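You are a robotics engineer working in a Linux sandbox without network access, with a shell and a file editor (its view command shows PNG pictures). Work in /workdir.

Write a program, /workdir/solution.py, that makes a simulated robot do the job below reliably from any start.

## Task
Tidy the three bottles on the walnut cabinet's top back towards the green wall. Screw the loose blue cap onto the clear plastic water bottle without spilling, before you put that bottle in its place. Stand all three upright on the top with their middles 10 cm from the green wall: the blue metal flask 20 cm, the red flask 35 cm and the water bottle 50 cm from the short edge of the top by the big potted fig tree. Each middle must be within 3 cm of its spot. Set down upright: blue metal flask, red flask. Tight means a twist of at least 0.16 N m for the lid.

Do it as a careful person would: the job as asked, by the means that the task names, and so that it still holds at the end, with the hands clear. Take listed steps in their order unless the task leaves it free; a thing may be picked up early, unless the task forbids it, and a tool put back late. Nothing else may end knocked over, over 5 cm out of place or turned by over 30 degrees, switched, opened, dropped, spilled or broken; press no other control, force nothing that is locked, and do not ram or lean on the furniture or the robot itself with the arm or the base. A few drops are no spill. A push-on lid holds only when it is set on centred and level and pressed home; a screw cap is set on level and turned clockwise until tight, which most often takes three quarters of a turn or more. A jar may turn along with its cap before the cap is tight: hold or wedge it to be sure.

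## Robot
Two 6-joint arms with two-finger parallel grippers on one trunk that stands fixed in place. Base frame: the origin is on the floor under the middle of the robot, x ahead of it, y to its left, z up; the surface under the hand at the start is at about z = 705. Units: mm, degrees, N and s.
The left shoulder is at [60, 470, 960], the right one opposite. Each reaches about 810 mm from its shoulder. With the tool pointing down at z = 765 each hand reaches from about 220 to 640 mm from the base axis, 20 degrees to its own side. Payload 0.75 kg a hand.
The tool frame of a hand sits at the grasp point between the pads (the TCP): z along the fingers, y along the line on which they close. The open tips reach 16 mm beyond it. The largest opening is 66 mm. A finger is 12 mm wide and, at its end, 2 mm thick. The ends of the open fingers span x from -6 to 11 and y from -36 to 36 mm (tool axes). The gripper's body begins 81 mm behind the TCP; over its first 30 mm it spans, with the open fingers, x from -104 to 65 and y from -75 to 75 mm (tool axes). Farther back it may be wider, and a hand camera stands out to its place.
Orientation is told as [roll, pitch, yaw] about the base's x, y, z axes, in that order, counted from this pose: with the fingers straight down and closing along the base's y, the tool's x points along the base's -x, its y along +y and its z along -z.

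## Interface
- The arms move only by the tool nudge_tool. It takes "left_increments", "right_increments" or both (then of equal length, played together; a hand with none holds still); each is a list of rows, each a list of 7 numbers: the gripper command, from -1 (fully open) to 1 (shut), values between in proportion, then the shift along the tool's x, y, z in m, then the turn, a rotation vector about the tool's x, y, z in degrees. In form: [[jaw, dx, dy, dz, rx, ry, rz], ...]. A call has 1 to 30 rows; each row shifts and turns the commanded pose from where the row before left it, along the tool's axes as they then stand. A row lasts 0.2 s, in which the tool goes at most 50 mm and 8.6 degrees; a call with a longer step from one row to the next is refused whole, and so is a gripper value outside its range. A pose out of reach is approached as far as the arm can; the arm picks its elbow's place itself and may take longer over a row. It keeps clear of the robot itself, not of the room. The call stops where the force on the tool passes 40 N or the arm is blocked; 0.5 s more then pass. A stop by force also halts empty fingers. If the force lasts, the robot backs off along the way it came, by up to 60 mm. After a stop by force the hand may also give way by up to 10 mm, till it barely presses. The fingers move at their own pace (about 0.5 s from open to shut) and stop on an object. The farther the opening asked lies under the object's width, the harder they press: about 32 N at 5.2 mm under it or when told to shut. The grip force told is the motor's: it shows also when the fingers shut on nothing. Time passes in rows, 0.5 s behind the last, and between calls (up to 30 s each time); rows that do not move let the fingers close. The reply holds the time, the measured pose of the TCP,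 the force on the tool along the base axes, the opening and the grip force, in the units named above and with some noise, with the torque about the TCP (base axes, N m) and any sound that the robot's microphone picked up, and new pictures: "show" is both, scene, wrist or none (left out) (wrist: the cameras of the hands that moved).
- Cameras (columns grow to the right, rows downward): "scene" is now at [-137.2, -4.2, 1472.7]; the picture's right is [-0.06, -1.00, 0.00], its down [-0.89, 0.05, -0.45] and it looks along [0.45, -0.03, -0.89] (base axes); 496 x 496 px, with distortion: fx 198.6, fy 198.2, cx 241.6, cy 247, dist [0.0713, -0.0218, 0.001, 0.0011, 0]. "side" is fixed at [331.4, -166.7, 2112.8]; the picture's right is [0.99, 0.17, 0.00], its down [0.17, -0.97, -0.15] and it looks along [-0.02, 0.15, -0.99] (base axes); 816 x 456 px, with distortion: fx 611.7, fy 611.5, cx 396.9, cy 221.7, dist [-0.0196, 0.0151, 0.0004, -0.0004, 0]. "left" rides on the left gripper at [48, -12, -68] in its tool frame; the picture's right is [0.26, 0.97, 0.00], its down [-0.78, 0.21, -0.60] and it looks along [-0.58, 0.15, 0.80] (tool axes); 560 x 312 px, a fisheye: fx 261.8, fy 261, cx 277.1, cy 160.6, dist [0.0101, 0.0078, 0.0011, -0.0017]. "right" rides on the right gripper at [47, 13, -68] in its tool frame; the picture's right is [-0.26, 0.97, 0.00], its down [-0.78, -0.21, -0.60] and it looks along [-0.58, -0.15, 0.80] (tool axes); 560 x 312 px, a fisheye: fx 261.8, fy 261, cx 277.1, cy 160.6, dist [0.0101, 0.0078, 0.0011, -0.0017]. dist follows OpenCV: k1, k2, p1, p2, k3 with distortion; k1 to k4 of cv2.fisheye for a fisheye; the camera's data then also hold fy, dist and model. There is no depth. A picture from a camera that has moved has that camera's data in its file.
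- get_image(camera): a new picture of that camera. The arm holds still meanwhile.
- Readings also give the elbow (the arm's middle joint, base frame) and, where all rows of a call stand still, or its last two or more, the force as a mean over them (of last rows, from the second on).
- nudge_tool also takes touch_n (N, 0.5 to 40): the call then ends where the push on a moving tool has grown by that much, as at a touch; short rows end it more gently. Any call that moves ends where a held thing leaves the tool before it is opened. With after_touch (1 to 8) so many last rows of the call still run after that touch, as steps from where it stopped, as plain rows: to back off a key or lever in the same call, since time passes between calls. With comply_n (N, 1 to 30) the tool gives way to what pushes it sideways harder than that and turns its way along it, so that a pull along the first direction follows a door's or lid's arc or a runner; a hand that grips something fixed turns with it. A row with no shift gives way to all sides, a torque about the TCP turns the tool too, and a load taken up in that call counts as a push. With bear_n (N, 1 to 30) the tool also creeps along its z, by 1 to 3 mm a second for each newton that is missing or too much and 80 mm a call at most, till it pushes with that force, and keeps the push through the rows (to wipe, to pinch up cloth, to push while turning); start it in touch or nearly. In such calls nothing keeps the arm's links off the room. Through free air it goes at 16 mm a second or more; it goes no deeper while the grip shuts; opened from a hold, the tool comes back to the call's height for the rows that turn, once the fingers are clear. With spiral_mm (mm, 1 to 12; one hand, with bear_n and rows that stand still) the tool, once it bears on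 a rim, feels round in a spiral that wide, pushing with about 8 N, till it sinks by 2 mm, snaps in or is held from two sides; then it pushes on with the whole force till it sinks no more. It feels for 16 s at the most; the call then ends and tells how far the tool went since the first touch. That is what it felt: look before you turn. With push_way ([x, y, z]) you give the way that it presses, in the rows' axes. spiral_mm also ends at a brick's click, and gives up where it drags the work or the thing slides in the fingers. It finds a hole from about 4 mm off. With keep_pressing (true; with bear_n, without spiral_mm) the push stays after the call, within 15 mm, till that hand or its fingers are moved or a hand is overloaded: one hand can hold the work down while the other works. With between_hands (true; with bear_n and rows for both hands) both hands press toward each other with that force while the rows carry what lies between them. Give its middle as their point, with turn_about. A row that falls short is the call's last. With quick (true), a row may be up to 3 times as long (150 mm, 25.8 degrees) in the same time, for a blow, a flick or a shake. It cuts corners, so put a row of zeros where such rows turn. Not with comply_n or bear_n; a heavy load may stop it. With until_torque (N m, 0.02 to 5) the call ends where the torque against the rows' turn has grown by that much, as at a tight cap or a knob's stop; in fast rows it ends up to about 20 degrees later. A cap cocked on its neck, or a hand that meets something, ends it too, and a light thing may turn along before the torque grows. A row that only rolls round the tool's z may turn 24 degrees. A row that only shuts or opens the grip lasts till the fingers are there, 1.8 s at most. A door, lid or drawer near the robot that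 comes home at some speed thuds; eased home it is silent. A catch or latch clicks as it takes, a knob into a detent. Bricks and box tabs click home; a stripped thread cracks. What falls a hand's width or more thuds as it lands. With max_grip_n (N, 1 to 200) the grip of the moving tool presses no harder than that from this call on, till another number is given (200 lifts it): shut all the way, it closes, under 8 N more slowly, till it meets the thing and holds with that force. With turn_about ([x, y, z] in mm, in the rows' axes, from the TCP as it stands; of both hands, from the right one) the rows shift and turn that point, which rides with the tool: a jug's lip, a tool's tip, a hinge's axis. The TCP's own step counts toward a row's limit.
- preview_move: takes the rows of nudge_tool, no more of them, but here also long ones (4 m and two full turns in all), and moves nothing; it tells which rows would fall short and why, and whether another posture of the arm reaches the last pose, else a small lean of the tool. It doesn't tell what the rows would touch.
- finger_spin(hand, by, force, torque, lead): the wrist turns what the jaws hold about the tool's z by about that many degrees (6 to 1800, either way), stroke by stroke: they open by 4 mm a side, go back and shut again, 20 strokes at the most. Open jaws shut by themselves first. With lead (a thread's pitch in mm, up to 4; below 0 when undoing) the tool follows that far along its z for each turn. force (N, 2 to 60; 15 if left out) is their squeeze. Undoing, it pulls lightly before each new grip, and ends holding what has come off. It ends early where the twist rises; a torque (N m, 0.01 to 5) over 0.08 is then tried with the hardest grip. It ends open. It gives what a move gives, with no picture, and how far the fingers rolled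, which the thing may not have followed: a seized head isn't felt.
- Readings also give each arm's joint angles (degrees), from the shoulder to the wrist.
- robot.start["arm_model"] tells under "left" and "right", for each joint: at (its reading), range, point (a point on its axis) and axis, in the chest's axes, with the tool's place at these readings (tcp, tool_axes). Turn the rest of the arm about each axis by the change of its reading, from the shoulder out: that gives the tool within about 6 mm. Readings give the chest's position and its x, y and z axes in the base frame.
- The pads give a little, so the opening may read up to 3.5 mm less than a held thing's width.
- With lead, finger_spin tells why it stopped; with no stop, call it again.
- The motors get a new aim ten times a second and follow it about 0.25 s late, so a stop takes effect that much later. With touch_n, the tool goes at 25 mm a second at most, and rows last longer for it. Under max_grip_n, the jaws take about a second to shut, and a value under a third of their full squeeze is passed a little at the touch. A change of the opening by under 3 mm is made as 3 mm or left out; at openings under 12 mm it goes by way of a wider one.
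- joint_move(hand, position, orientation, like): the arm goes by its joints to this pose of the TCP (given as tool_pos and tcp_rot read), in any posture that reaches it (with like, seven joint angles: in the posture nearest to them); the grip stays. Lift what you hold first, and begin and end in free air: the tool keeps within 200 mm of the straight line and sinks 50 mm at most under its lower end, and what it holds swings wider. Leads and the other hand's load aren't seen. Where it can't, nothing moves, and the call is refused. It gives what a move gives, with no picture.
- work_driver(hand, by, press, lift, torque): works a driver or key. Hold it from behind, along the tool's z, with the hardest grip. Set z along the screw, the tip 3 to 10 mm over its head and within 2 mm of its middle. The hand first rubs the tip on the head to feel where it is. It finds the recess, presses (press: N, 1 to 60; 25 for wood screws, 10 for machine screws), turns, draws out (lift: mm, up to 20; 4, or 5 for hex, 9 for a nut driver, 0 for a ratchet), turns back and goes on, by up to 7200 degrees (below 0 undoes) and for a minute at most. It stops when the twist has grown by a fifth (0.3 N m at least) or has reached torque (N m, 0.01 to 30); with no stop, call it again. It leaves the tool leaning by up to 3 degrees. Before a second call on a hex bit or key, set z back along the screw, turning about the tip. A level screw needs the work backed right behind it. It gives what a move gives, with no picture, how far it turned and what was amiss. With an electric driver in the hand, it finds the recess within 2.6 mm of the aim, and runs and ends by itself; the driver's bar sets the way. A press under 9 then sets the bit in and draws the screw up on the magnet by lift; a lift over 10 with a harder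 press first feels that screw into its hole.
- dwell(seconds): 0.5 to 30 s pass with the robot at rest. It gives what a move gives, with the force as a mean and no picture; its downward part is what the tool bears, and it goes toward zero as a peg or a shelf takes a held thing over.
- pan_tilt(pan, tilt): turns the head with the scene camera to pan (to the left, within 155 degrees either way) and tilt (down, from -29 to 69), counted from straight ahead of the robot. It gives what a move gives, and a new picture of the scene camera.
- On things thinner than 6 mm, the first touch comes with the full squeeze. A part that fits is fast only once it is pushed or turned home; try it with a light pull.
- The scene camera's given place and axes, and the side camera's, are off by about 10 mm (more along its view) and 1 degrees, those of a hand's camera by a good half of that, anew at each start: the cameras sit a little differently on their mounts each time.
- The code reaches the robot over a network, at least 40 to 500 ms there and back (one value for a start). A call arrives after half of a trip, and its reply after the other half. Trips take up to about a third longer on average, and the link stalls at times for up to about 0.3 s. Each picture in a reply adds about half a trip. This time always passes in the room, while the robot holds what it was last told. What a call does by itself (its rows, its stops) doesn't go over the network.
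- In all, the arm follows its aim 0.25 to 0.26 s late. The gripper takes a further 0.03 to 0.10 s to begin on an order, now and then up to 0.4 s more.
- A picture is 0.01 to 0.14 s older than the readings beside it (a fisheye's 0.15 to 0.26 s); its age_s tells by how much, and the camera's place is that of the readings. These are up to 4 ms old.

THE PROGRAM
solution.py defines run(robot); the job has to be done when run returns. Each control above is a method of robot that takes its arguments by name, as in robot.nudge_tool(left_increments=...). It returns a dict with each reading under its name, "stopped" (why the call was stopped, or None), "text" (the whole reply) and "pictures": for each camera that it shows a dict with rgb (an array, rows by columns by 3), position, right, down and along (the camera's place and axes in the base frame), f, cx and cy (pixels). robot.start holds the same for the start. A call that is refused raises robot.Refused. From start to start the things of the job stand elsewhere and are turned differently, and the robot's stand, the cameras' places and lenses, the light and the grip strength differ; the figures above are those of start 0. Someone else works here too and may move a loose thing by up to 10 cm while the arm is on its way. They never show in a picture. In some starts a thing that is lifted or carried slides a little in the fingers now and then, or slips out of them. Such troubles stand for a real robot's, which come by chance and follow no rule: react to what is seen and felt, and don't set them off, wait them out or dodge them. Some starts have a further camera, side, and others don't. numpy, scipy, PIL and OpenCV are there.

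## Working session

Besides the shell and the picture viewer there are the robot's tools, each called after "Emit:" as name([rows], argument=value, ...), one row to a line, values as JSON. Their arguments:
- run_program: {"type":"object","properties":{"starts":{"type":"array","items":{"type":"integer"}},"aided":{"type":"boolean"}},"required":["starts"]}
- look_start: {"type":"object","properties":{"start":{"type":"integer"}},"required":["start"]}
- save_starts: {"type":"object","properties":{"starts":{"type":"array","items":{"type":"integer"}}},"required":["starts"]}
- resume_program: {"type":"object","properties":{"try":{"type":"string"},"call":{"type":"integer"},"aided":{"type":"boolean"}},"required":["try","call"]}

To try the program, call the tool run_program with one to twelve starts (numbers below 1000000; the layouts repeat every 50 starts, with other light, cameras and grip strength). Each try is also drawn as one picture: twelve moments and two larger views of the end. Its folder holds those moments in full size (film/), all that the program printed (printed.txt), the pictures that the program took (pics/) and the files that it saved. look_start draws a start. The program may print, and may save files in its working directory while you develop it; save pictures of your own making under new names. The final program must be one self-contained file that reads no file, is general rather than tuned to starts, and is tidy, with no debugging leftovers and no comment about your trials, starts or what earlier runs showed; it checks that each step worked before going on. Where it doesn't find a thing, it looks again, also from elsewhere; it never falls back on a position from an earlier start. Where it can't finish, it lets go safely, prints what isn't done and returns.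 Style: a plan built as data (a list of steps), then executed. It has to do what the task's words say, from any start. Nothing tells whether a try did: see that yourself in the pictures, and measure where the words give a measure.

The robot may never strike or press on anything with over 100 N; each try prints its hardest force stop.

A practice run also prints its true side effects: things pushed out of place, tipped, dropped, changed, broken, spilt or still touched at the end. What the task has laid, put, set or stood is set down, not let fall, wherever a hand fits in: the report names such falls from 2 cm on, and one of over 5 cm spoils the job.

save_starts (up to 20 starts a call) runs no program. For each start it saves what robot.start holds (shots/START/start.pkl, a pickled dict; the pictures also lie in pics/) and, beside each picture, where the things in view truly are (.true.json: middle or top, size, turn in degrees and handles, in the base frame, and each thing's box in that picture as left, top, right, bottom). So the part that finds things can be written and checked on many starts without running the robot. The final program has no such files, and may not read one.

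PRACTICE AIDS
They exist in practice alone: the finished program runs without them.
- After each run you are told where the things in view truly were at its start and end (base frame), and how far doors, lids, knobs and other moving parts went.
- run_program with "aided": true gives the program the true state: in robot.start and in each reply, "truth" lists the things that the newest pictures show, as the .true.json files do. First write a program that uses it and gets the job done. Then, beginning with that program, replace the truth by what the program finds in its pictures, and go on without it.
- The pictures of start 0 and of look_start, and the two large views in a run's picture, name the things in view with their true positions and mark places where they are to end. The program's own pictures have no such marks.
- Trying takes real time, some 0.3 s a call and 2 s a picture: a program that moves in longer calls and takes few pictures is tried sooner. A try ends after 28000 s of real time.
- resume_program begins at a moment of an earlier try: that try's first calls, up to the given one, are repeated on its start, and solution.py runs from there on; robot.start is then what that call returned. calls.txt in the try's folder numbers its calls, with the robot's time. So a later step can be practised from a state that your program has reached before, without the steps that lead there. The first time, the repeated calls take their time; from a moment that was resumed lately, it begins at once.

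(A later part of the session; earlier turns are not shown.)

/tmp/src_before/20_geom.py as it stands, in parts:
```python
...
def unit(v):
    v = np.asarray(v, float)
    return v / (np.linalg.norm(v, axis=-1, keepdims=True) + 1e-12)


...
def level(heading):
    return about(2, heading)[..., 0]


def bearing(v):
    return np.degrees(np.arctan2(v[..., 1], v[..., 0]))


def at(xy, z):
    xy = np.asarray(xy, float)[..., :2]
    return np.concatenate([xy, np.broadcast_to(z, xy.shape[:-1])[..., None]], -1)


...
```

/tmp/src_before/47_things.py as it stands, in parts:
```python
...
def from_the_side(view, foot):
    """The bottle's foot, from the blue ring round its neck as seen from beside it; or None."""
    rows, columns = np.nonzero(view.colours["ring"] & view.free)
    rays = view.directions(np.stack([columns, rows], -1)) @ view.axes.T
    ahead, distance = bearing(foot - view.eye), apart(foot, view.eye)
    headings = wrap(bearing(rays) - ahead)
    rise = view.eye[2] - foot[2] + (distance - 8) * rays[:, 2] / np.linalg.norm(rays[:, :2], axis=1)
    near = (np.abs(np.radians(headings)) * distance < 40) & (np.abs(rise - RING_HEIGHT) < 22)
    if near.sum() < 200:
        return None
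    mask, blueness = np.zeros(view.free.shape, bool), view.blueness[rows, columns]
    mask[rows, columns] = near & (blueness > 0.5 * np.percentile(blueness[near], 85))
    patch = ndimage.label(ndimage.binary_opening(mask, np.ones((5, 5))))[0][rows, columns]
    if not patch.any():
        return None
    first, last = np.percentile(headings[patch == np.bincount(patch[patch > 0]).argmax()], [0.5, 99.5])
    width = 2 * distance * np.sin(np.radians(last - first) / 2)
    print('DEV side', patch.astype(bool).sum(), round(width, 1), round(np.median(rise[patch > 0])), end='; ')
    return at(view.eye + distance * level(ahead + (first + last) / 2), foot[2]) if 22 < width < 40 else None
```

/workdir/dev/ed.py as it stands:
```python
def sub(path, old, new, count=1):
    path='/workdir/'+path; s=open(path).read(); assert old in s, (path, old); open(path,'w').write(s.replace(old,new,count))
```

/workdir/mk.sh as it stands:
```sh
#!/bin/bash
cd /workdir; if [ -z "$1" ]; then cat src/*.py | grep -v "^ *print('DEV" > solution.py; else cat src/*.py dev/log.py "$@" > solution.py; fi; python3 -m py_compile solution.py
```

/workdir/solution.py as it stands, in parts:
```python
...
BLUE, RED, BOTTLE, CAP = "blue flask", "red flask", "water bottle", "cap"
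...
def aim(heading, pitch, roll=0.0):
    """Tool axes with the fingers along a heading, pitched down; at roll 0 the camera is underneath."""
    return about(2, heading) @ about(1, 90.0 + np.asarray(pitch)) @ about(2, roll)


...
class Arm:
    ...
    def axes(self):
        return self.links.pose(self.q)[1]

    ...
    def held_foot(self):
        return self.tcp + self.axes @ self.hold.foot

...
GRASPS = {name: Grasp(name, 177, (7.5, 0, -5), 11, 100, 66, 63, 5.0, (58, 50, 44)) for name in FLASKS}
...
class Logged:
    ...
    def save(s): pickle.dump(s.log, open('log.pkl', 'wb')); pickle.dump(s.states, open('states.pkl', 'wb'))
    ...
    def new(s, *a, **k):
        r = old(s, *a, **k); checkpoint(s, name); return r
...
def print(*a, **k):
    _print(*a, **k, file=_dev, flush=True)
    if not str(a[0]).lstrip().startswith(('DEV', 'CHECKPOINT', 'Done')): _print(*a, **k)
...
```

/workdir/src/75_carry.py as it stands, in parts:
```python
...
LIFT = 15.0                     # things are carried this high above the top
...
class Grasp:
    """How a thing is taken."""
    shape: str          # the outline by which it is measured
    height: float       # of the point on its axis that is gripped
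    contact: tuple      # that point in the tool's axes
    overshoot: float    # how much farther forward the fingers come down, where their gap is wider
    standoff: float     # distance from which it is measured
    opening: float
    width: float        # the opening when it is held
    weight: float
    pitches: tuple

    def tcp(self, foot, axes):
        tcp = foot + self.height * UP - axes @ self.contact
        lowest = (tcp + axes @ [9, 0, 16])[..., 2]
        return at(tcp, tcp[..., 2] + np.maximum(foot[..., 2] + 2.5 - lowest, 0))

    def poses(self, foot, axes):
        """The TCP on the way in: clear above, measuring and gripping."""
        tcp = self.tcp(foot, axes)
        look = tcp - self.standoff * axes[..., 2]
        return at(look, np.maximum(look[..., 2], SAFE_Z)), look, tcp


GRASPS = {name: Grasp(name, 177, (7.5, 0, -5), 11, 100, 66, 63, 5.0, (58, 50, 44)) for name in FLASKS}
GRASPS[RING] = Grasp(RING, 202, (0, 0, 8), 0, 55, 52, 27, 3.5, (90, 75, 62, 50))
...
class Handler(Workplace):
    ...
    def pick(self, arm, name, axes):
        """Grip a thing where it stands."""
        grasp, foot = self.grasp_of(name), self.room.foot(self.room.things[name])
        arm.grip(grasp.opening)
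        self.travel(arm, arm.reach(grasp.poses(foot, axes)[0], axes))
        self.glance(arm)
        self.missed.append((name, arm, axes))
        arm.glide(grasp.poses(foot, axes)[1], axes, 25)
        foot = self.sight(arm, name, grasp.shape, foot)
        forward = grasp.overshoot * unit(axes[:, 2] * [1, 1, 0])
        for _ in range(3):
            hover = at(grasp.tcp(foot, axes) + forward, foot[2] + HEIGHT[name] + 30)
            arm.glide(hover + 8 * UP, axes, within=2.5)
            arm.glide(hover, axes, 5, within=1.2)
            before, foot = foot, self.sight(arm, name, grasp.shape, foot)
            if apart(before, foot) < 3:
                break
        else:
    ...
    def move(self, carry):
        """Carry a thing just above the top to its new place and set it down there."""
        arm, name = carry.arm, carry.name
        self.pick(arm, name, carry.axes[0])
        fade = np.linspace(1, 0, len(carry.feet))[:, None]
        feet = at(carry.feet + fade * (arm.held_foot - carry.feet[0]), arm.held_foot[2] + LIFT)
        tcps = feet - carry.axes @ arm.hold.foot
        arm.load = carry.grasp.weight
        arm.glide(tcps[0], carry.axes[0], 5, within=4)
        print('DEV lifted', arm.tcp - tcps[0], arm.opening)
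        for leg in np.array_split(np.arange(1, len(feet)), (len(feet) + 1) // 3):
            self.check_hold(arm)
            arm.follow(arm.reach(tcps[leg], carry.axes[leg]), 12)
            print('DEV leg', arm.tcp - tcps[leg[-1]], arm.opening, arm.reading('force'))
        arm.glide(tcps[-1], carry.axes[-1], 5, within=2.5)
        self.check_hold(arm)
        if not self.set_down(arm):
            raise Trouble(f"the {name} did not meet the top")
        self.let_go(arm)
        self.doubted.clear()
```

```bash
cd /workdir && python3 - <<'E'
exec(open('dev/ed.py').read())
sub('src/20_geom.py','''def bearing(v):''','''def ahead(axes):
    """The level direction in which the fingers point."""
    return unit(axes[:, 2] * [1, 1, 0])


def bearing(v):''')
p='src/75_carry.py'
sub(p,"grasp.overshoot * unit(axes[:, 2] * [1, 1, 0])","grasp.overshoot * ahead(axes)")
sub(p,".overshoot * unit(axes[:, 2] * [1, 1, 0])",".overshoot * ahead(axes)")
sub(p,'''    pitches: tuple

''','''    pitches: tuple
    creep: float = 0.0  # how far forward it gets as the arm is eased of its weight

''')
sub(p,"5.0, (58, 50, 44)) for","5.0, (58, 50, 44), 5) for")
sub(p,'''        fade = np.linspace(1, 0, len(carry.feet))[:, None]
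        feet = at(carry.feet + fade * (arm.held_foot - carry.feet[0]), arm.held_foot[2] + LIFT)
''','''        shifts = np.linspace(arm.held_foot - carry.feet[0], -carry.grasp.creep * ahead(carry.axes[-1]), len(carry.feet))
        feet = at(carry.feet + shifts, arm.held_foot[2] + LIFT)
''')
s=open('src/47_things.py').read(); s=s.replace("ahead, distance = bearing","heading, distance = bearing").replace("bearing(rays) - ahead","bearing(rays) - heading").replace("level(ahead + (first","level(heading + (first"); open('src/47_things.py','w').write(s)
E
grep -n "ahead" src/*.py; ./mk.sh; awk 'length>120' solution.py; cat src/40_cam.py src/45_lines.py src/55_cal.py src/78_room.py | grep -v "^ *print('DEV"
```

```text
src/20_geom.py:37:def ahead(axes):
src/75_carry.py:131:        forward = grasp.overshoot * ahead(axes)
src/75_carry.py:194:        start = arm.tcp + GRASPS[arm.hold.name].overshoot * ahead(axes)
src/75_carry.py:227:        shifts = np.linspace(arm.held_foot - carry.feet[0], -carry.grasp.creep * ahead(carry.axes[-1]), len(carry.feet))
# ---------------------------------------------------------------- pictures

def sample(image, pixels):
    """Image values at pixel positions; nan outside the picture."""
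    flat = np.asarray(pixels, np.float32).reshape(-1, 2)
    planes = image.reshape(*image.shape[:2], -1)
    values = [ndimage.map_coordinates(planes[..., k], flat.T[::-1], order=1, cval=np.nan)
              for k in range(planes.shape[2])]
    return np.stack(values, -1).reshape(np.shape(pixels)[:-1] + image.shape[2:])


class View:
    """A picture with its lens and with the place (eye, axes) from which it was taken."""

    def __init__(self, picture):
        self.eye = np.array(picture["position"], float)
        axes = np.column_stack([picture["right"], picture["down"], picture["along"]])
        self.axes = Rotation.from_matrix(axes).as_matrix()
        self.focal = np.array([picture["f"], picture.get("fy", picture["f"])], float)
        self.centre = np.array([picture["cx"], picture["cy"]], float)
        self.dist = np.array(picture.get("dist", np.zeros(5)), float)
        self.fisheye = picture.get("model") == "fisheye"
        self.image = cv2.GaussianBlur(np.asarray(picture["rgb"], np.float32), (0, 0), 0.7)
        self.free = np.ones(self.image.shape[:2], bool)
        soft = cv2.GaussianBlur(self.image, (0, 0), 0.5) + 4
        self.light = light = soft.mean(-1)
        green, blue = np.log(soft[..., 1] / soft[..., 0]), np.log(soft[..., 2] / soft[..., 1])
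        self.blueness = blue
        self.wall = (green > 0.7) & (blue < 0.1) & (blue > -0.4) & (light > 22)
        self.wood = (green < 0.2) & (green > -0.5) & (blue < -0.11) & (light > 15) & (light < 130)
        self.floor = (np.abs(green) < 0.25) & (blue > -0.08) & (light > 85)
        usual = np.median(light[self.wood | self.wall]) if (self.wood | self.wall).any() else 60.0
        self.colours = {
            BLUE: (green > 0.25) & (blue > 0.13) & (blue < 0.45) & (light > 0.35 * usual),
            RED: green < -0.55,
            CAP: (green > 0.3) & (blue > 0.42),
            "ring": (green > 0.15) & (blue > 0.17),
            "clear": (np.abs(green - 0.08) < 0.25) & (np.abs(blue - 0.08) < 0.19) & (light > 1.05 * usual),
            "black": (light < 0.45 * usual) | (light < 0.8 * usual) & (green > -0.1) & (np.abs(blue) < 0.16)}

    def placed(self, eye, axes):
        other = object.__new__(View)
        other.__dict__.update(self.__dict__, eye=eye, axes=axes)
        return other

    def nudged(self, change):
        return self.placed(self.eye + change[:3], turn(change[3:6]) @ self.axes)

    def pixels(self, v):
        """Pixels of directions given in the camera's own axes."""
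        k = self.dist
        if self.fisheye:
            r = np.hypot(v[..., 0], v[..., 1]) + 1e-9
            t = np.minimum(np.arctan2(r, v[..., 2]), 1.5)
            bent = t * np.polyval([k[3], k[2], k[1], k[0], 1], t * t)
            return v[..., :2] * (bent / r)[..., None] * self.focal + self.centre
        x, y = np.moveaxis(np.clip(v[..., :2] / np.maximum(v[..., 2:], 1e-6), -1.5, 1.5), -1, 0)
        r2 = x * x + y * y
        gain = np.polyval([k[4], k[1], k[0], 1], r2)
        bent = [x * gain + 2 * k[2] * x * y + k[3] * (r2 + 2 * x * x),
                y * gain + 2 * k[3] * x * y + k[2] * (r2 + 2 * y * y)]
        return np.stack(bent, -1) * self.focal + self.centre

    def project(self, points):
        return self.pixels((np.asarray(points, float) - self.eye) @ self.axes)

    def directions(self, pixels):
        """Unit directions of pixels, in the camera's own axes."""
        m = (np.asarray(pixels, float) - self.centre) / self.focal
        if self.fisheye:
            t = bent = np.linalg.norm(m, axis=-1, keepdims=True) + 1e-9
            for _ in range(8):
                t = bent / np.polyval([*self.dist[3::-1], 1], t * t)
            return np.concatenate([m * np.sin(t) / bent, np.cos(t)], -1)
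        v = np.concatenate([m, np.ones(m.shape[:-1] + (1,))], -1)
        for _ in range(12):
            v[..., :2] += m - (self.pixels(v) - self.centre) / self.focal
        return unit(v)

    def on_plane(self, pixels, z):
        rays = self.directions(pixels) @ self.axes.T
        return self.eye + rays * ((z - self.eye[2]) / rays[..., 2:])

    def shows(self, pixels):
        """Whether pixels lie in the picture and are not covered by the robot."""
        return sample(self.free.astype(np.float32), pixels) > 0.99

    def cover(self, corners, margin):
        """Mark a polygon in space as covered by the robot."""
        rim = np.linspace(corners, np.roll(corners, -1, 0), 12, axis=1).reshape(-1, 3)
        polygon = [np.round(self.project(rim)).astype(np.int32)]
        mask = cv2.fillPoly(np.zeros(self.free.shape, np.uint8), polygon, 1)
        self.free = self.free & (cv2.polylines(mask, polygon, True, 1, 2 * margin) == 0)

    def cover_balls(self, middles, radii):
        """Mark balls in space as covered by the robot."""
        mask = np.zeros(self.free.shape, np.uint8)
        local = (middles - self.eye) @ self.axes
        for (column, row), radius, (_, _, depth) in zip(self.pixels(local), radii, local):
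            if depth > 50:
                cv2.circle(mask, (int(column), int(row)), int(self.focal[0] * (radius + 16) / depth), 1, -1)
        self.free = self.free & (mask == 0)

    def snap(self, pixels, normals, reach, blue=False):
        """The strongest step of colour (or fall of blueness) along each normal, and its strength."""
        steps = np.arange(-reach - 1, reach + 1.01, 0.5)
        across = pixels[:, None] + steps[:, None] * normals[:, None]
        along = (normals[:, ::-1] * [1, -1])[:, None]
        profile = sample(self.image, np.stack([across + k * along for k in (-1, 0, 1)])).mean(0)
        change = profile[:, 2:] - profile[:, :-2]
        slope = change @ [0.5, 0.5, -1] if blue else np.linalg.norm(change, axis=-1)
        outside = np.isnan(slope).any(1)
        slope = np.nan_to_num(slope)
        best = np.clip(slope.argmax(1), 1, slope.shape[1] - 2)
        before, peak, after = (slope[np.arange(len(pixels)), best + k] for k in (-1, 0, 1))
        shift = steps[best + 1] + np.clip((before - after) / np.minimum(before - 2 * peak + after, -1e-6), -2, 2) / 4
        return pixels + shift[:, None] * normals, np.where(outside | (np.abs(shift) > reach), 0, peak)

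    def border(self, one, other):
        """Exact pixels on the border between two masks."""
        ramp = cv2.GaussianBlur(other.astype(np.float32) - one, (0, 0), 2.0)
        near = [cv2.blur(mask.astype(np.float32), (13, 13)) > 0.22 for mask in (one, other)]
        side = ramp > 0
        crossing = (side[:-1, :-1] != side[1:, :-1]) | (side[:-1, :-1] != side[:-1, 1:])
        rows, columns = np.nonzero(crossing & (near[0] & near[1] & self.free)[:-1, :-1])
        down, right = np.gradient(ramp)
        normals = unit(np.stack([right[rows, columns], down[rows, columns]], -1))
        pixels, strength = self.snap(np.stack([columns, rows], -1) + 0.5, normals, 3)
        return pixels[strength > 3]


# ---------------------------------------------------------------- the room's edges and the fingers in pictures

# Three straight edges of a finger in the tool's axes, from its inner face outwards.
FINGER_EDGES = np.array([[[7.5, 0.25, 16.33], [-1.46, 0.02, 15.72]],
                         [[-1.46, 0.02, 15.72], [-23.44, 6.01, -47.95]],
                         [[8.77, 1.27, 15.05], [17.76, 19.3, -27.95]]])
FINGER_OUTLINE = np.array([[8.8, 1.3, 15], [7.5, 0, 16.5], [-1.5, 0, 16], [-31, 8, -70], [-20, 45, -100],
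                           [34, 45, -70], [30, 30, -45], [17.8, 19.3, -28]])


def room_borders(view):
    """Directions to the wall's foot, the top's short edge and the wall's upright end."""
    pairs = (view.wood, view.wall), (view.wood, view.floor), (view.wall, ~view.wall)
    return [view.directions(view.border(*pair)) for pair in pairs]


def room_planes(eye, room):
    """Normals of the planes through the eye and each of the room's three edges."""
    edges = np.array([level(room.yaw + 90), level(room.yaw), UP])
    return unit(np.cross((room.corner - eye)[..., None, :], edges))


def straight_part(directions, normal, tolerance):
    """Both ends of the best straight run of directions that lies close to a plane, or None."""
    directions = directions[np.abs(directions @ normal) < np.radians(tolerance)]
    if len(directions) < 30:
        return None
    first, second = np.random.default_rng(0).choice(directions, (2, 300))
    normals = unit(np.cross(first, second))
    normals = normals[np.abs(normals @ normal) > np.cos(np.radians(1.5 * tolerance))]
    support = np.abs(normals @ directions.T) < 0.003
    if not len(normals) or support.sum(1).max() < 30:
        return None
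    run = directions[support[support.sum(1).argmax()]]
    middle, along, _ = np.linalg.svd(run, full_matrices=False)[2]
    middle *= np.sign(middle @ run[0])
    return unit([middle + end * along for end in np.percentile(run @ along / (run @ middle), [8, 92])])


def commonest(values, width):
    """The middle of the densest band of values."""
    near = np.abs(values[:, None] - values) < width
    return np.median(values[near[near.sum(1).argmax()]])


def rough_room(view):
    """The room's corner from one picture, trusting the camera's given place; None if it does not show."""
    foot, edge = (view.on_plane(view.border(view.wood, other), TABLE_Z) for other in (view.wall, view.floor))
    foot = foot[(foot[:, 0] > 350) & (foot[:, 0] < 900) & (np.abs(foot[:, 1]) < 500)]
    if len(foot) < 30:
        return None
    wall = commonest(foot[:, 0], 15)
    edge = edge[(edge[:, 0] < wall) & (edge[:, 0] > wall - 300) & (edge[:, 1] > foot[:, 1].max() - 120)]
    return Room(np.array([wall, commonest(edge[:, 1], 10), TABLE_Z])) if len(edge) >= 15 else None


def fit_mount(view, opening):
    """Fit a hand camera's place in the tool's axes to the fingers' outlines against the wall.

    Gives the corrected view and its covariance, or None if the fingers do not show well.
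    """
    if view.wall.mean() < 0.2:
        return None
    wall = view.wall & (view.light > 0.55 * np.median(view.light[view.wall]))
    pixels = view.border(wall, ~wall)
    edges = np.concatenate([FINGER_EDGES * [1, side, 1] + [0, side * opening / 2, 0] for side in (-1, 1)])
    marks = np.concatenate([np.linspace(a, a + unit(b - a) * min(35, np.linalg.norm(b - a)), 10) for a, b in edges])
    blank = np.ones(wall.shape, np.uint8)
    columns, rows = np.clip(np.round(pixels).astype(int), 0, np.array(wall.shape[::-1]) - 1).T
    blank[rows, columns] = 0
    distance = np.minimum(cv2.distanceTransform(blank, cv2.DIST_L2, 3), 12)
    shifts = block(*[(-18, 18)] * 3, [25] * 3)
    cost = np.nan_to_num(sample(distance, view.project(marks - shifts[:, None])), nan=12).mean(1)
    change = np.r_[shifts[cost.argmin()], 0, 0, 0]
    directions, focal = view.directions(pixels), view.focal[0]
    for tolerance in (6, 3, 1.5):
        guess = view.nudged(change)
        owned = []
        for a, b in unit(edges - guess.eye) @ guess.axes:
            normal = unit(np.cross(a, b))
            along = np.arctan2(directions @ np.cross(normal, a), directions @ a)
            on_edge = (along > 0.012) & (along < np.arccos(a @ b) - 0.012)
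            owned.append(directions[on_edge & (np.abs(directions @ normal) * focal < tolerance)])

        def residuals(x):
            moved = view.nudged(x)
            normals = unit(np.cross(*np.swapaxes(edges - moved.eye, 0, 1))) @ moved.axes
            return np.concatenate([x[:3] / 8, x[3:] / 0.3] + [own @ n * focal / 2 for own, n in zip(owned, normals)])

        change, errors, covariance = fit(residuals, change, 6, 0.3)
    if min(len(owned[k]) for k in (1, 2, 4, 5)) < 40 or np.median(np.abs(errors)) > 0.25:
        return None
    return view.nudged(change), covariance


# ---------------------------------------------------------------- calibration

# Poses (TCP; heading, pitch, roll) that show the room's edges over a wide range of joint angles.
SIGHTING_POSES = {
    "left": [((240, 370, 1090), (-40, 70, -30)), ((430, 310, 1120), (-50, 60, -90)),
             ((270, 200, 1060), (-30, 40, -30)), ((370, 60, 1060), (20, 60, 60)),
             ((390, 240, 1080), (70, 40, 60)), ((380, 220, 1040), (110, 90, 90)),
             ((280, 370, 1100), (20, 40, 90)), ((350, 350, 1020), (-10, 80, 80))],
    "right": [((350, -290, 1140), (100, 40, 50)), ((430, -260, 1060), (50, 80, -50)),
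              ((230, 10, 1050), (90, 60, -20)), ((300, 40, 1140), (90, 50, 70)),
              ((310, 90, 1130), (60, 40, 90)), ((220, -30, 1070), (-20, 50, -80)),
              ((310, -190, 1050), (-60, 40, -90)), ((230, -270, 1050), (30, 40, -90))]}


def edge_errors(eye, axes, room, ends, lines):
    """Angles by which seen ends of the room's edges miss their planes, in tenths of a degree."""
    normals = room_planes(eye, room)[..., np.arange(len(lines)), lines, :]
    return 10 * np.degrees(np.einsum("nij,nej,ni->ne", axes, ends, normals)).ravel()


def calibrate(arms, sightings, covariances, room):
    """Fit the joints' reading errors, the camera mounts and the room's corner to the sightings.

    A sighting is (arm, read joint angles, room_borders). Gives the room and the edges that fit, per arm.
    """
    spread = np.array([1.5, 1.5, 1.5, 3, 3, 3])
    whiten = [np.linalg.cholesky(np.linalg.inv(covariances[arm])).T / 2 for arm in arms]

    def room_of(x):
        return Room(room.corner + x[:3], x[3])

    def share(x, arm):
        return x[4 + 12 * arms.index(arm):][:12]

    def mount(x, arm):
        return arm.mount[0] + share(x, arm)[6:9], turn(share(x, arm)[9:]) @ arm.mount[1]

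    def cameras(x, arm, read_q):
        tcp, axes = arm.links.pose(read_q + share(x, arm)[:6])
        return tcp + axes @ mount(x, arm)[0], axes @ mount(x, arm)[1]

    def residuals(x):
        priors = [x[:4] / [50, 50, 1.5, 0.2]]
        for arm, white in zip(arms, whiten):
            priors += [share(x, arm)[:6] / spread, white @ share(x, arm)[6:]]
        return np.concatenate(priors + [edge_errors(*cameras(x, arm, read_q), room_of(x), ends, lines)
                                        for arm, (read_q, ends, lines) in found.items()])

    x = np.zeros(28)
    for tolerance in (11, 3, 1):
        found = {}
        for arm, read_q, borders in sightings:
            eye, axes = cameras(x, arm, read_q)
            for line, normal in enumerate(room_planes(eye, room_of(x)) @ axes):
                ends = straight_part(borders[line], normal, tolerance)
                if ends is not None:
                    found.setdefault(arm, []).append((read_q, ends, line))
        found = {arm: [np.array(column) for column in zip(*rows)] for arm, rows in found.items()}
        x = fit(residuals, x, 28, 1.5, 25)[0]
    good = {arm: int((np.abs(edge_errors(*cameras(x, arm, read_q), room_of(x), ends, lines)) < 4).sum() // 2)
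            for arm, (read_q, ends, lines) in found.items()}
    for arm in arms:
        arm.offsets, arm.mount = share(x, arm)[:6], mount(x, arm)
    return room_of(x), good


def place_by_edges(view, room):
    """The change of the head camera's given place that makes the room's edges fall where they are seen."""
    borders, change = room_borders(view), np.zeros(6)
    for tolerance in (5, 1.5):
        guess = view.nudged(change)
        parts = [straight_part(*pair, tolerance) for pair in zip(borders, room_planes(guess.eye, room) @ guess.axes)]
        lines = [line for line in range(3) if parts[line] is not None]
        if not lines:
            break

        def residuals(x):
            moved = view.nudged(x)
            eyes, axes = np.array([moved.eye] * len(lines)), np.array([moved.axes] * len(lines))
            return np.r_[x[:3] / 10, x[3:], edge_errors(eyes, axes, room, np.array([parts[k] for k in lines]), lines)]

        change = fit(residuals, change, 6, 3.0)[0]
    return change


# ---------------------------------------------------------------- making room

HOLD_Z, HOLD_PITCH = TABLE_Z + 158.0, 3.0       # the left hand holds the bottle's shoulder from the side


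@dataclass
class Station:
    """A place to cap the bottle, the left hand's heading and balls there, and what has to move first."""
    xy: np.ndarray
    heading: float
    hand: tuple
    to_move: list
    cost: float


class Arranger(Handler):
    """Decides what goes where."""

    def cap_gap(self, xy, bottle, hand):
        """Clearance for taking the cap at xy from above, while the left hand holds the bottle."""
        return self.best_heading(self.right, CAP, xy, 90, replace(self.room.having(BOTTLE, bottle), hand=hand))[2]

    def stations(self):
        """Places where the bottle can be held and capped, those that take the fewest moves first."""
        room, left, right = self.room, self.left.links, self.right.links
        bare, now = replace(room, things={}), room.things[BOTTLE]
        spots = np.vstack([now, room.spots(20)])
        moved = apart(spots, now) > 0
        down = aim(bearing(room.foot(spots) - right.shoulder), 90)
        usable = right.within(right.solve(at(spots, SAFE_Z + 15), down, 1))
        usable &= apart(spots, right.shoulder) < 565 - 15 * moved
        usable &= (bare.elbow_room(BOTTLE, spots) > 20 + 10 * moved) & (room.from_wall(spots) > 130 + 10 * moved)
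        for name, distance in ((BLUE, 110), (RED, 110), (BOTTLE, 55)):
            usable &= apart(spots, room.goal(name)) > distance + 10 * moved
        stations = []
        for xy, to_move in zip(spots[usable], moved[usable]):
            swing = np.arange(-40.0, 41, 4)
            headings = bearing(room.foot(xy) - left.shoulder) + swing
            q = left.solve(np.array([[at(xy, HOLD_Z)], [at(xy, SAFE_Z_FROM_THE_SIDE)]]), aim(headings, HOLD_PITCH), -1)
            within = left.within(q).all(0) & (np.abs(q[..., 3]) < 70).all(0)
            middles, radii = arm_hull(left, np.nan_to_num(q[0]), Arm.FULL_OPENING)
            needed = 24 if to_move else 15
            gaps = np.array([bare.having(name, room.things[name]).clearance(middles, radii) for name in FLASKS])
            gaps = np.minimum(gaps, [[apart(xy, room.things[name]) - 70] for name in FLASKS])
            free = bare.clearance(middles, radii)
            least = np.minimum(np.where(gaps < needed, 40, gaps).min(0), free).clip(max=40)
            costs = (gaps < needed).sum(0) - least / 60 + np.abs(swing) / 200
            costs[~(within & (free > needed))] = np.inf
            k = costs.argmin()
            if np.isfinite(costs[k]):
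                names = [name for name, gap in zip(FLASKS, gaps[:, k]) if gap < needed] + [BOTTLE] * int(to_move)
                crowding = max(170 - apart(xy, room.things[CAP]), 0) / 300
                cost = costs[k] + to_move * (0.8 + crowding) + apart(xy, now) / 800
                stations.append(Station(xy, headings[k], (middles[k], radii), names, cost))
        stations = sorted(stations, key=lambda station: station.cost)[:60]
        for station in stations:
            gap = self.cap_gap(room.things[CAP], station.xy, station.hand)
            if gap < (20 if station.to_move else 12):
                station.to_move.insert(0, CAP)
                station.cost += 0.8
            station.cost -= np.clip(gap, 20, 35) / 100
        return sorted(stations, key=lambda station: station.cost)

    def can_take(self, name):
        ways = product(self.arms, self.grasp_of(name).pitches)
        return any(self.best_heading(arm, name, self.room.things[name], pitch)[2] > LEAST_GAP for arm, pitch in ways)

    def can_stand(self, names, things):
        """Whether the named things could be brought to their spots in turn, if things stood as given."""
        room = self.room
        self.room = replace(room, things={name: xy for name, xy in things.items() if name != CAP})
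        for name in names:
            possible = self.plan_carry(name, room.goal(name)) is not None
            if not possible:
                break
            self.room = self.room.having(name, room.goal(name))
        self.room = room
        return possible

    def plan_parking(self, name, suits, helps=None):
        """A move of a thing to a near place that suits, is out of the row's way and best also helps; or None."""
        if not self.can_take(name):
            return None
        room = self.room
        spots = room.spots(20)
        spots = spots[(room.elbow_room(name, spots) > 32) & suits(spots)]
        cost = apart(spots, room.things[name]) - 2 * room.elbow_room(name, spots).clip(max=70)
        for other in FROM_EDGE:
            distance = apart(spots, room.goal(other))
            cost += 1000 * (distance < 65) if other == name else 3 * np.maximum(130 - distance, 0)
        spots, first = spots[np.argsort(cost)], None
        for _ in range(30):
            carry = self.plan_carry(name, spots[0]) if len(spots) else None
            if carry and (not helps or helps(spots[0])):
                return carry
            spots, first = spots[apart(spots, spots[:1]) > 35], first or carry
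        return first

    def plan_clearing(self, name, station):
        """A move that brings the bottle to a station or takes another thing out of its way; or None."""
        def suits(spots):
            if name == CAP:
                return np.array([self.cap_gap(spot, station.xy, station.hand) > 28 for spot in spots], bool)
            middles, radii = station.hand
            low = middles[:, 2] - radii < TABLE_Z + HEIGHT[name] + 35
            gaps = (cdist(spots, middles[low, :2]) - radii[low]).min(1) - RADIUS[name]
            return (gaps > 35) & (apart(spots, station.xy) > 115) & (apart(spots, self.room.things[CAP]) > 150)

        def helps(spot):
            return name == CAP or self.can_stand(FLASKS, {**self.room.things, BOTTLE: station.xy, name: spot})

        return self.plan_carry(name, station.xy) if name == BOTTLE else self.plan_parking(name, suits, helps)

    def plan_all(self, station):
        """The moves that make a station ready, or None if one of them cannot be made."""
        room, carries, waiting = self.room, [], list(station.to_move)
        while waiting:
            carry = next(filter(None, (self.plan_clearing(name, station) for name in waiting)), None)
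            if not carry:
                break
            carries.append(carry)
            waiting.remove(carry.name)
            self.room = self.room.having(carry.name, carry.feet[-1])
        self.room = room
        return None if waiting else carries

    def plan_freeing(self, name):
        """A move that takes a close neighbour away from a thing, or else the thing away from them; or None."""
        here = self.room.things[name]
        others = {other: xy for other, xy in self.room.things.items() if other != name}
        near = [other for other in sorted(others, key=lambda other: apart(here, others[other]))
                if apart(here, others[other]) < 170]
        carries = (self.plan_parking(other, lambda spots: apart(spots, here) > 180) for other in near)
        return next(filter(None, carries), None) or self.plan_parking(name, lambda spots: apart(spots, here) > 60)

    def next_for_capping(self):
        """The best station if it is ready, else the next move towards one."""
        stations = self.stations()
        for station in stations[:8] + stations[8::6]:
            carries = self.plan_all(station)
            if carries is not None:
                return (None, carries[0]) if carries else (station, None)
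        carry = self.plan_freeing(BOTTLE if self.can_take(CAP) else CAP)
        if not carry:
            raise Trouble("there is no room to hold the bottle for capping")
        return None, carry

    def make_room(self):
        """Move things until the bottle can be held and capped; gives the station."""
        for _ in range(8):
            station, carry = self.next_for_capping()
            if station:
                return station
            self.move(carry)
            self.survey()
        raise Trouble("there is no room to hold the bottle for capping")

    def next_for_placing(self, name):
        """The move of a thing to its spot, or else of another thing that is in its way."""
        things, goal = self.room.things, self.room.goal(name)
        carry = self.plan_carry(name, goal)
        for other in reversed(FROM_EDGE):
            if not carry and other != name and self.can_stand([name], {n: things[n] for n in things if n != other}):
                carry = self.plan_parking(other, lambda spots: apart(spots, things[other]) > 50,
                                          lambda spot: self.can_stand([name], {**things, other: spot}))
        carry = carry or self.plan_freeing(name)
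        if not carry:
            raise Trouble(f"there is no way to bring the {name} to its spot")
        return carry
```

```bash
cd /workdir && ./mk.sh && grep -c -E "DEV|pickle|traceback|open\(" solution.py; python3 -m pyflakes solution.py 2>&1 | head; wc -l solution.py; cp solution.py /tmp/final_v1.py; timeout 500 python3 - <<'E'
import importlib.util,ast,re
s=open('/workdir/solution.py').read(); t=ast.parse(s)
names=[n.name for n in ast.walk(t) if isinstance(n,(ast.FunctionDef,ast.ClassDef))]
print([n for n in names if len(re.findall(r'\b'+n+r'\b',s))<2])
exec(s); print(GRASPS[BLUE]); print(np.linspace(np.ones(3),-5*ahead(aim(30,58)),3), -0.0*ahead(aim(30,90)))
E
```

```text
0
python3.13: No module named pyflakes
1671 solution.py
[]
Grasp(shape='blue flask', height=177, contact=(7.5, 0, -5), overshoot=11, standoff=100, opening=66, width=63, weight=5.0, pitches=(58, 50, 44), creep=5)
[[ 1.          1.          1.        ]
 [-1.66506351 -0.75        0.5       ]
 [-4.33012702 -2.5         0.        ]] [-0. -0.  0.]
```

Emit:
run_program(starts=[40,41,42,43,44])

```text
start 40: the program ran to its end; ended at 676 s after 376 calls; force stops 0; side effects: none; picture: runs/041_start40/film.png
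truly, at the start (base frame, mm): vacuum flask middle [357.0, 328.0, 806.0], turned 106.0 degrees; narrow walnut top top [460.0, 68.0, 705.0], turned -90.0 degrees; vacuum flask middle [305.0, 161.0, 806.0], turned -166.0 degrees; water bottle middle [411.0, -11.0, 811.0], turned 33.0 degrees; flask cap middle [357.0, 328.0, 906.0], turned 106.0 degrees; flask cap middle [305.0, 161.0, 906.0], turned -166.0 degrees; lid middle [350.0, -90.0, 711.0], turned -90.0 degrees
truly, at the end (base frame, mm): vacuum flask middle [552.0, 198.0, 806.0], turned 102.0 degrees; narrow walnut top top [460.0, 68.0, 705.0], turned -90.0 degrees; vacuum flask middle [550.0, 55.0, 806.0], turned -114.0 degrees; water bottle middle [547.0, -102.0, 811.0], turned 15.0 degrees; flask cap middle [552.0, 198.0, 906.0], turned 102.0 degrees; dark cloth middle [454.0, -503.0, 721.0], its own corners [[433.0, -483.0, 706.0], [383.0, -540.0, 721.0], [511.0, -610.0, 706.0], [513.0, -463.0, 706.0]], 37% lying open
Done: find the wall and the top's short edge.
Done: screw the cap onto the water bottle.
Done: stand the blue flask on its spot.
Done: stand the red flask on its spot.
Done: stand the water bottle on its spot.
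Done: check the whole row.

start 41: the program ran to its end; ended at 604 s after 365 calls; force stops 0; side effects: none; picture: runs/041_start41/film.png
truly, at the start (base frame, mm): vacuum flask middle [385.0, 278.0, 806.0], turned 172.0 degrees; narrow walnut top top [410.0, 69.0, 705.0], turned -90.0 degrees; vacuum flask middle [344.0, 156.0, 806.0], turned 73.0 degrees; water bottle middle [389.0, -83.0, 811.0], turned 169.0 degrees; flask cap middle [344.0, 156.0, 906.0], turned 73.0 degrees; flask cap middle [385.0, 278.0, 906.0], turned 172.0 degrees; lid middle [300.0, -62.0, 711.0], turned -90.0 degrees
truly, at the end (base frame, mm): vacuum flask middle [503.0, 201.0, 806.0], turned 172.0 degrees; narrow walnut top top [410.0, 69.0, 705.0], turned -90.0 degrees; vacuum flask middle [501.0, 53.0, 806.0], turned 102.0 degrees; water bottle middle [500.0, -98.0, 811.0], turned 160.0 degrees; flask cap middle [503.0, 201.0, 906.0], turned 172.0 degrees; dark cloth middle [404.0, -503.0, 721.0], its own corners [[384.0, -483.0, 706.0], [333.0, -540.0, 721.0], [461.0, -610.0, 706.0], [463.0, -463.0, 706.0]], 37% lying open
Done: find the wall and the top's short edge.
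Done: screw the cap onto the water bottle.
Done: stand the blue flask on its spot.
Done: stand the red flask on its spot.
Done: stand the water bottle on its spot.
Done: check the whole row.

start 42: the program ran to its end; ended at 656 s after 368 calls; force stops 0; side effects: none; picture: runs/041_start42/film.png
truly, at the start (base frame, mm): vacuum flask middle [411.0, 172.0, 806.0], turned -35.0 degrees; narrow walnut top top [460.0, 19.0, 705.0], turned -90.0 degrees; vacuum flask middle [304.0, 75.0, 806.0], turned 32.0 degrees; water bottle middle [327.0, -46.0, 811.0], turned -91.0 degrees; flask cap middle [304.0, 75.0, 906.0], turned 32.0 degrees; flask cap middle [411.0, 172.0, 906.0], turned -35.0 degrees; lid middle [350.0, -121.0, 711.0], turned -90.0 degrees
truly, at the end (base frame, mm): vacuum flask middle [551.0, 148.0, 806.0], turned -27.0 degrees; narrow walnut top top [460.0, 19.0, 705.0], turned -90.0 degrees; vacuum flask middle [552.0, 3.0, 806.0], turned 88.0 degrees; water bottle middle [552.0, -147.0, 811.0], turned -113.0 degrees; flask cap middle [551.0, 148.0, 906.0], turned -27.0 degrees
Done: find the wall and the top's short edge.
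Done: screw the cap onto the water bottle.
Done: stand the blue flask on its spot.
Done: stand the red flask on its spot.
Done: stand the water bottle on its spot.
Done: check the whole row.

start 43: the program ran to its end; ended at 888 s after 482 calls; force stops 0; side effects: none; picture: runs/041_start43/film.png
truly, at the start (base frame, mm): vacuum flask middle [330.0, 241.0, 806.0], turned -132.0 degrees; narrow walnut top top [410.0, 119.0, 705.0], turned -90.0 degrees; vacuum flask middle [267.0, 94.0, 806.0], turned 70.0 degrees; water bottle middle [371.0, 42.0, 811.0], turned 117.0 degrees; flask cap middle [330.0, 241.0, 906.0], turned -132.0 degrees; flask cap middle [267.0, 94.0, 906.0], turned 70.0 degrees; lid middle [250.0, -130.0, 711.0], turned -90.0 degrees
truly, at the end (base frame, mm): vacuum flask middle [504.0, 244.0, 806.0], turned -118.0 degrees; narrow walnut top top [410.0, 119.0, 705.0], turned -90.0 degrees; vacuum flask middle [497.0, 102.0, 806.0], turned 127.0 degrees; water bottle middle [501.0, -51.0, 811.0], turned 99.0 degrees; flask cap middle [504.0, 244.0, 906.0], turned -118.0 degrees; dark cloth middle [404.0, -453.0, 721.0], its own corners [[384.0, -433.0, 706.0], [333.0, -490.0, 721.0], [461.0, -560.0, 706.0], [463.0, -413.0, 706.0]], 37% lying open; pothos in a red pot middle [362.0, -711.0, 884.0], turned -90.0 degrees
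Done: find the wall and the top's short edge.
Done: screw the cap onto the water bottle.
Done: stand the blue flask on its spot.
Done: stand the red flask on its spot.
Done: stand the water bottle on its spot.
Done: check the whole row.

start 44: the program ran to its end; ended at 738 s after 398 calls; force stops 0; side effects: none; picture: runs/041_start44/film.png
truly, at the start (base frame, mm): vacuum flask middle [286.0, 193.0, 806.0], turned 143.0 degrees; narrow walnut top top [410.0, 18.0, 705.0], turned -90.0 degrees; vacuum flask middle [287.0, 28.0, 806.0], turned -152.0 degrees; water bottle middle [288.0, -77.0, 811.0], turned -157.0 degrees; flask cap middle [286.0, 193.0, 906.0], turned 143.0 degrees; flask cap middle [287.0, 28.0, 906.0], turned -152.0 degrees; lid middle [338.0, -230.0, 711.0], turned -90.0 degrees
truly, at the end (base frame, mm): vacuum flask middle [501.0, 144.0, 806.0], turned 161.0 degrees; narrow walnut top top [410.0, 18.0, 705.0], turned -90.0 degrees; vacuum flask middle [503.0, 3.0, 806.0], turned -136.0 degrees; water bottle middle [508.0, -144.0, 811.0], turned 179.0 degrees; dark cloth middle [404.0, -553.0, 721.0], its own corners [[383.0, -533.0, 706.0], [333.0, -590.0, 721.0], [461.0, -660.0, 706.0], [463.0, -513.0, 706.0]], 37% lying open; lid middle [508.0, -144.0, 915.0], turned 147.0 degrees; flask cap middle [501.0, 144.0, 906.0], turned 161.0 degrees
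Done: find the wall and the top's short edge.
Done: screw the cap onto the water bottle.
Done: stand the blue flask on its spot.
Done: stand the red flask on its spot.
Done: stand the water bottle on its spot.
Done: check the whole row.
```

```bash
cd /workdir && cmp solution.py /tmp/final_v1.py && echo same && ls runs | tail -8 && ls runs/041_start40 runs/041_start40/pics | tail -14 && python3 - <<'E'
from PIL import Image
W=Image.new('RGB',(1280*2,400*3))
for k,s in enumerate(range(40,45)):
    im=Image.open(f'/workdir/runs/041_start{s}/film.png').convert('RGB'); W.paste(im.crop((0,600,1280,1000)),(k%2*1280,k//2*400))
W.resize((1920,900)).save('/tmp/ends.png')
E
```

```text
same
039_start35
040_start35
040_start88
041_start40
041_start41
041_start42
041_start43
041_start44
387_right.json
387_right.png
413_scene.json
413_scene.png
414_left.json
414_left.png
415_right.json
415_right.png
416_scene.json
416_scene.png
417_left.json
417_left.png
418_right.json
418_right.png
```

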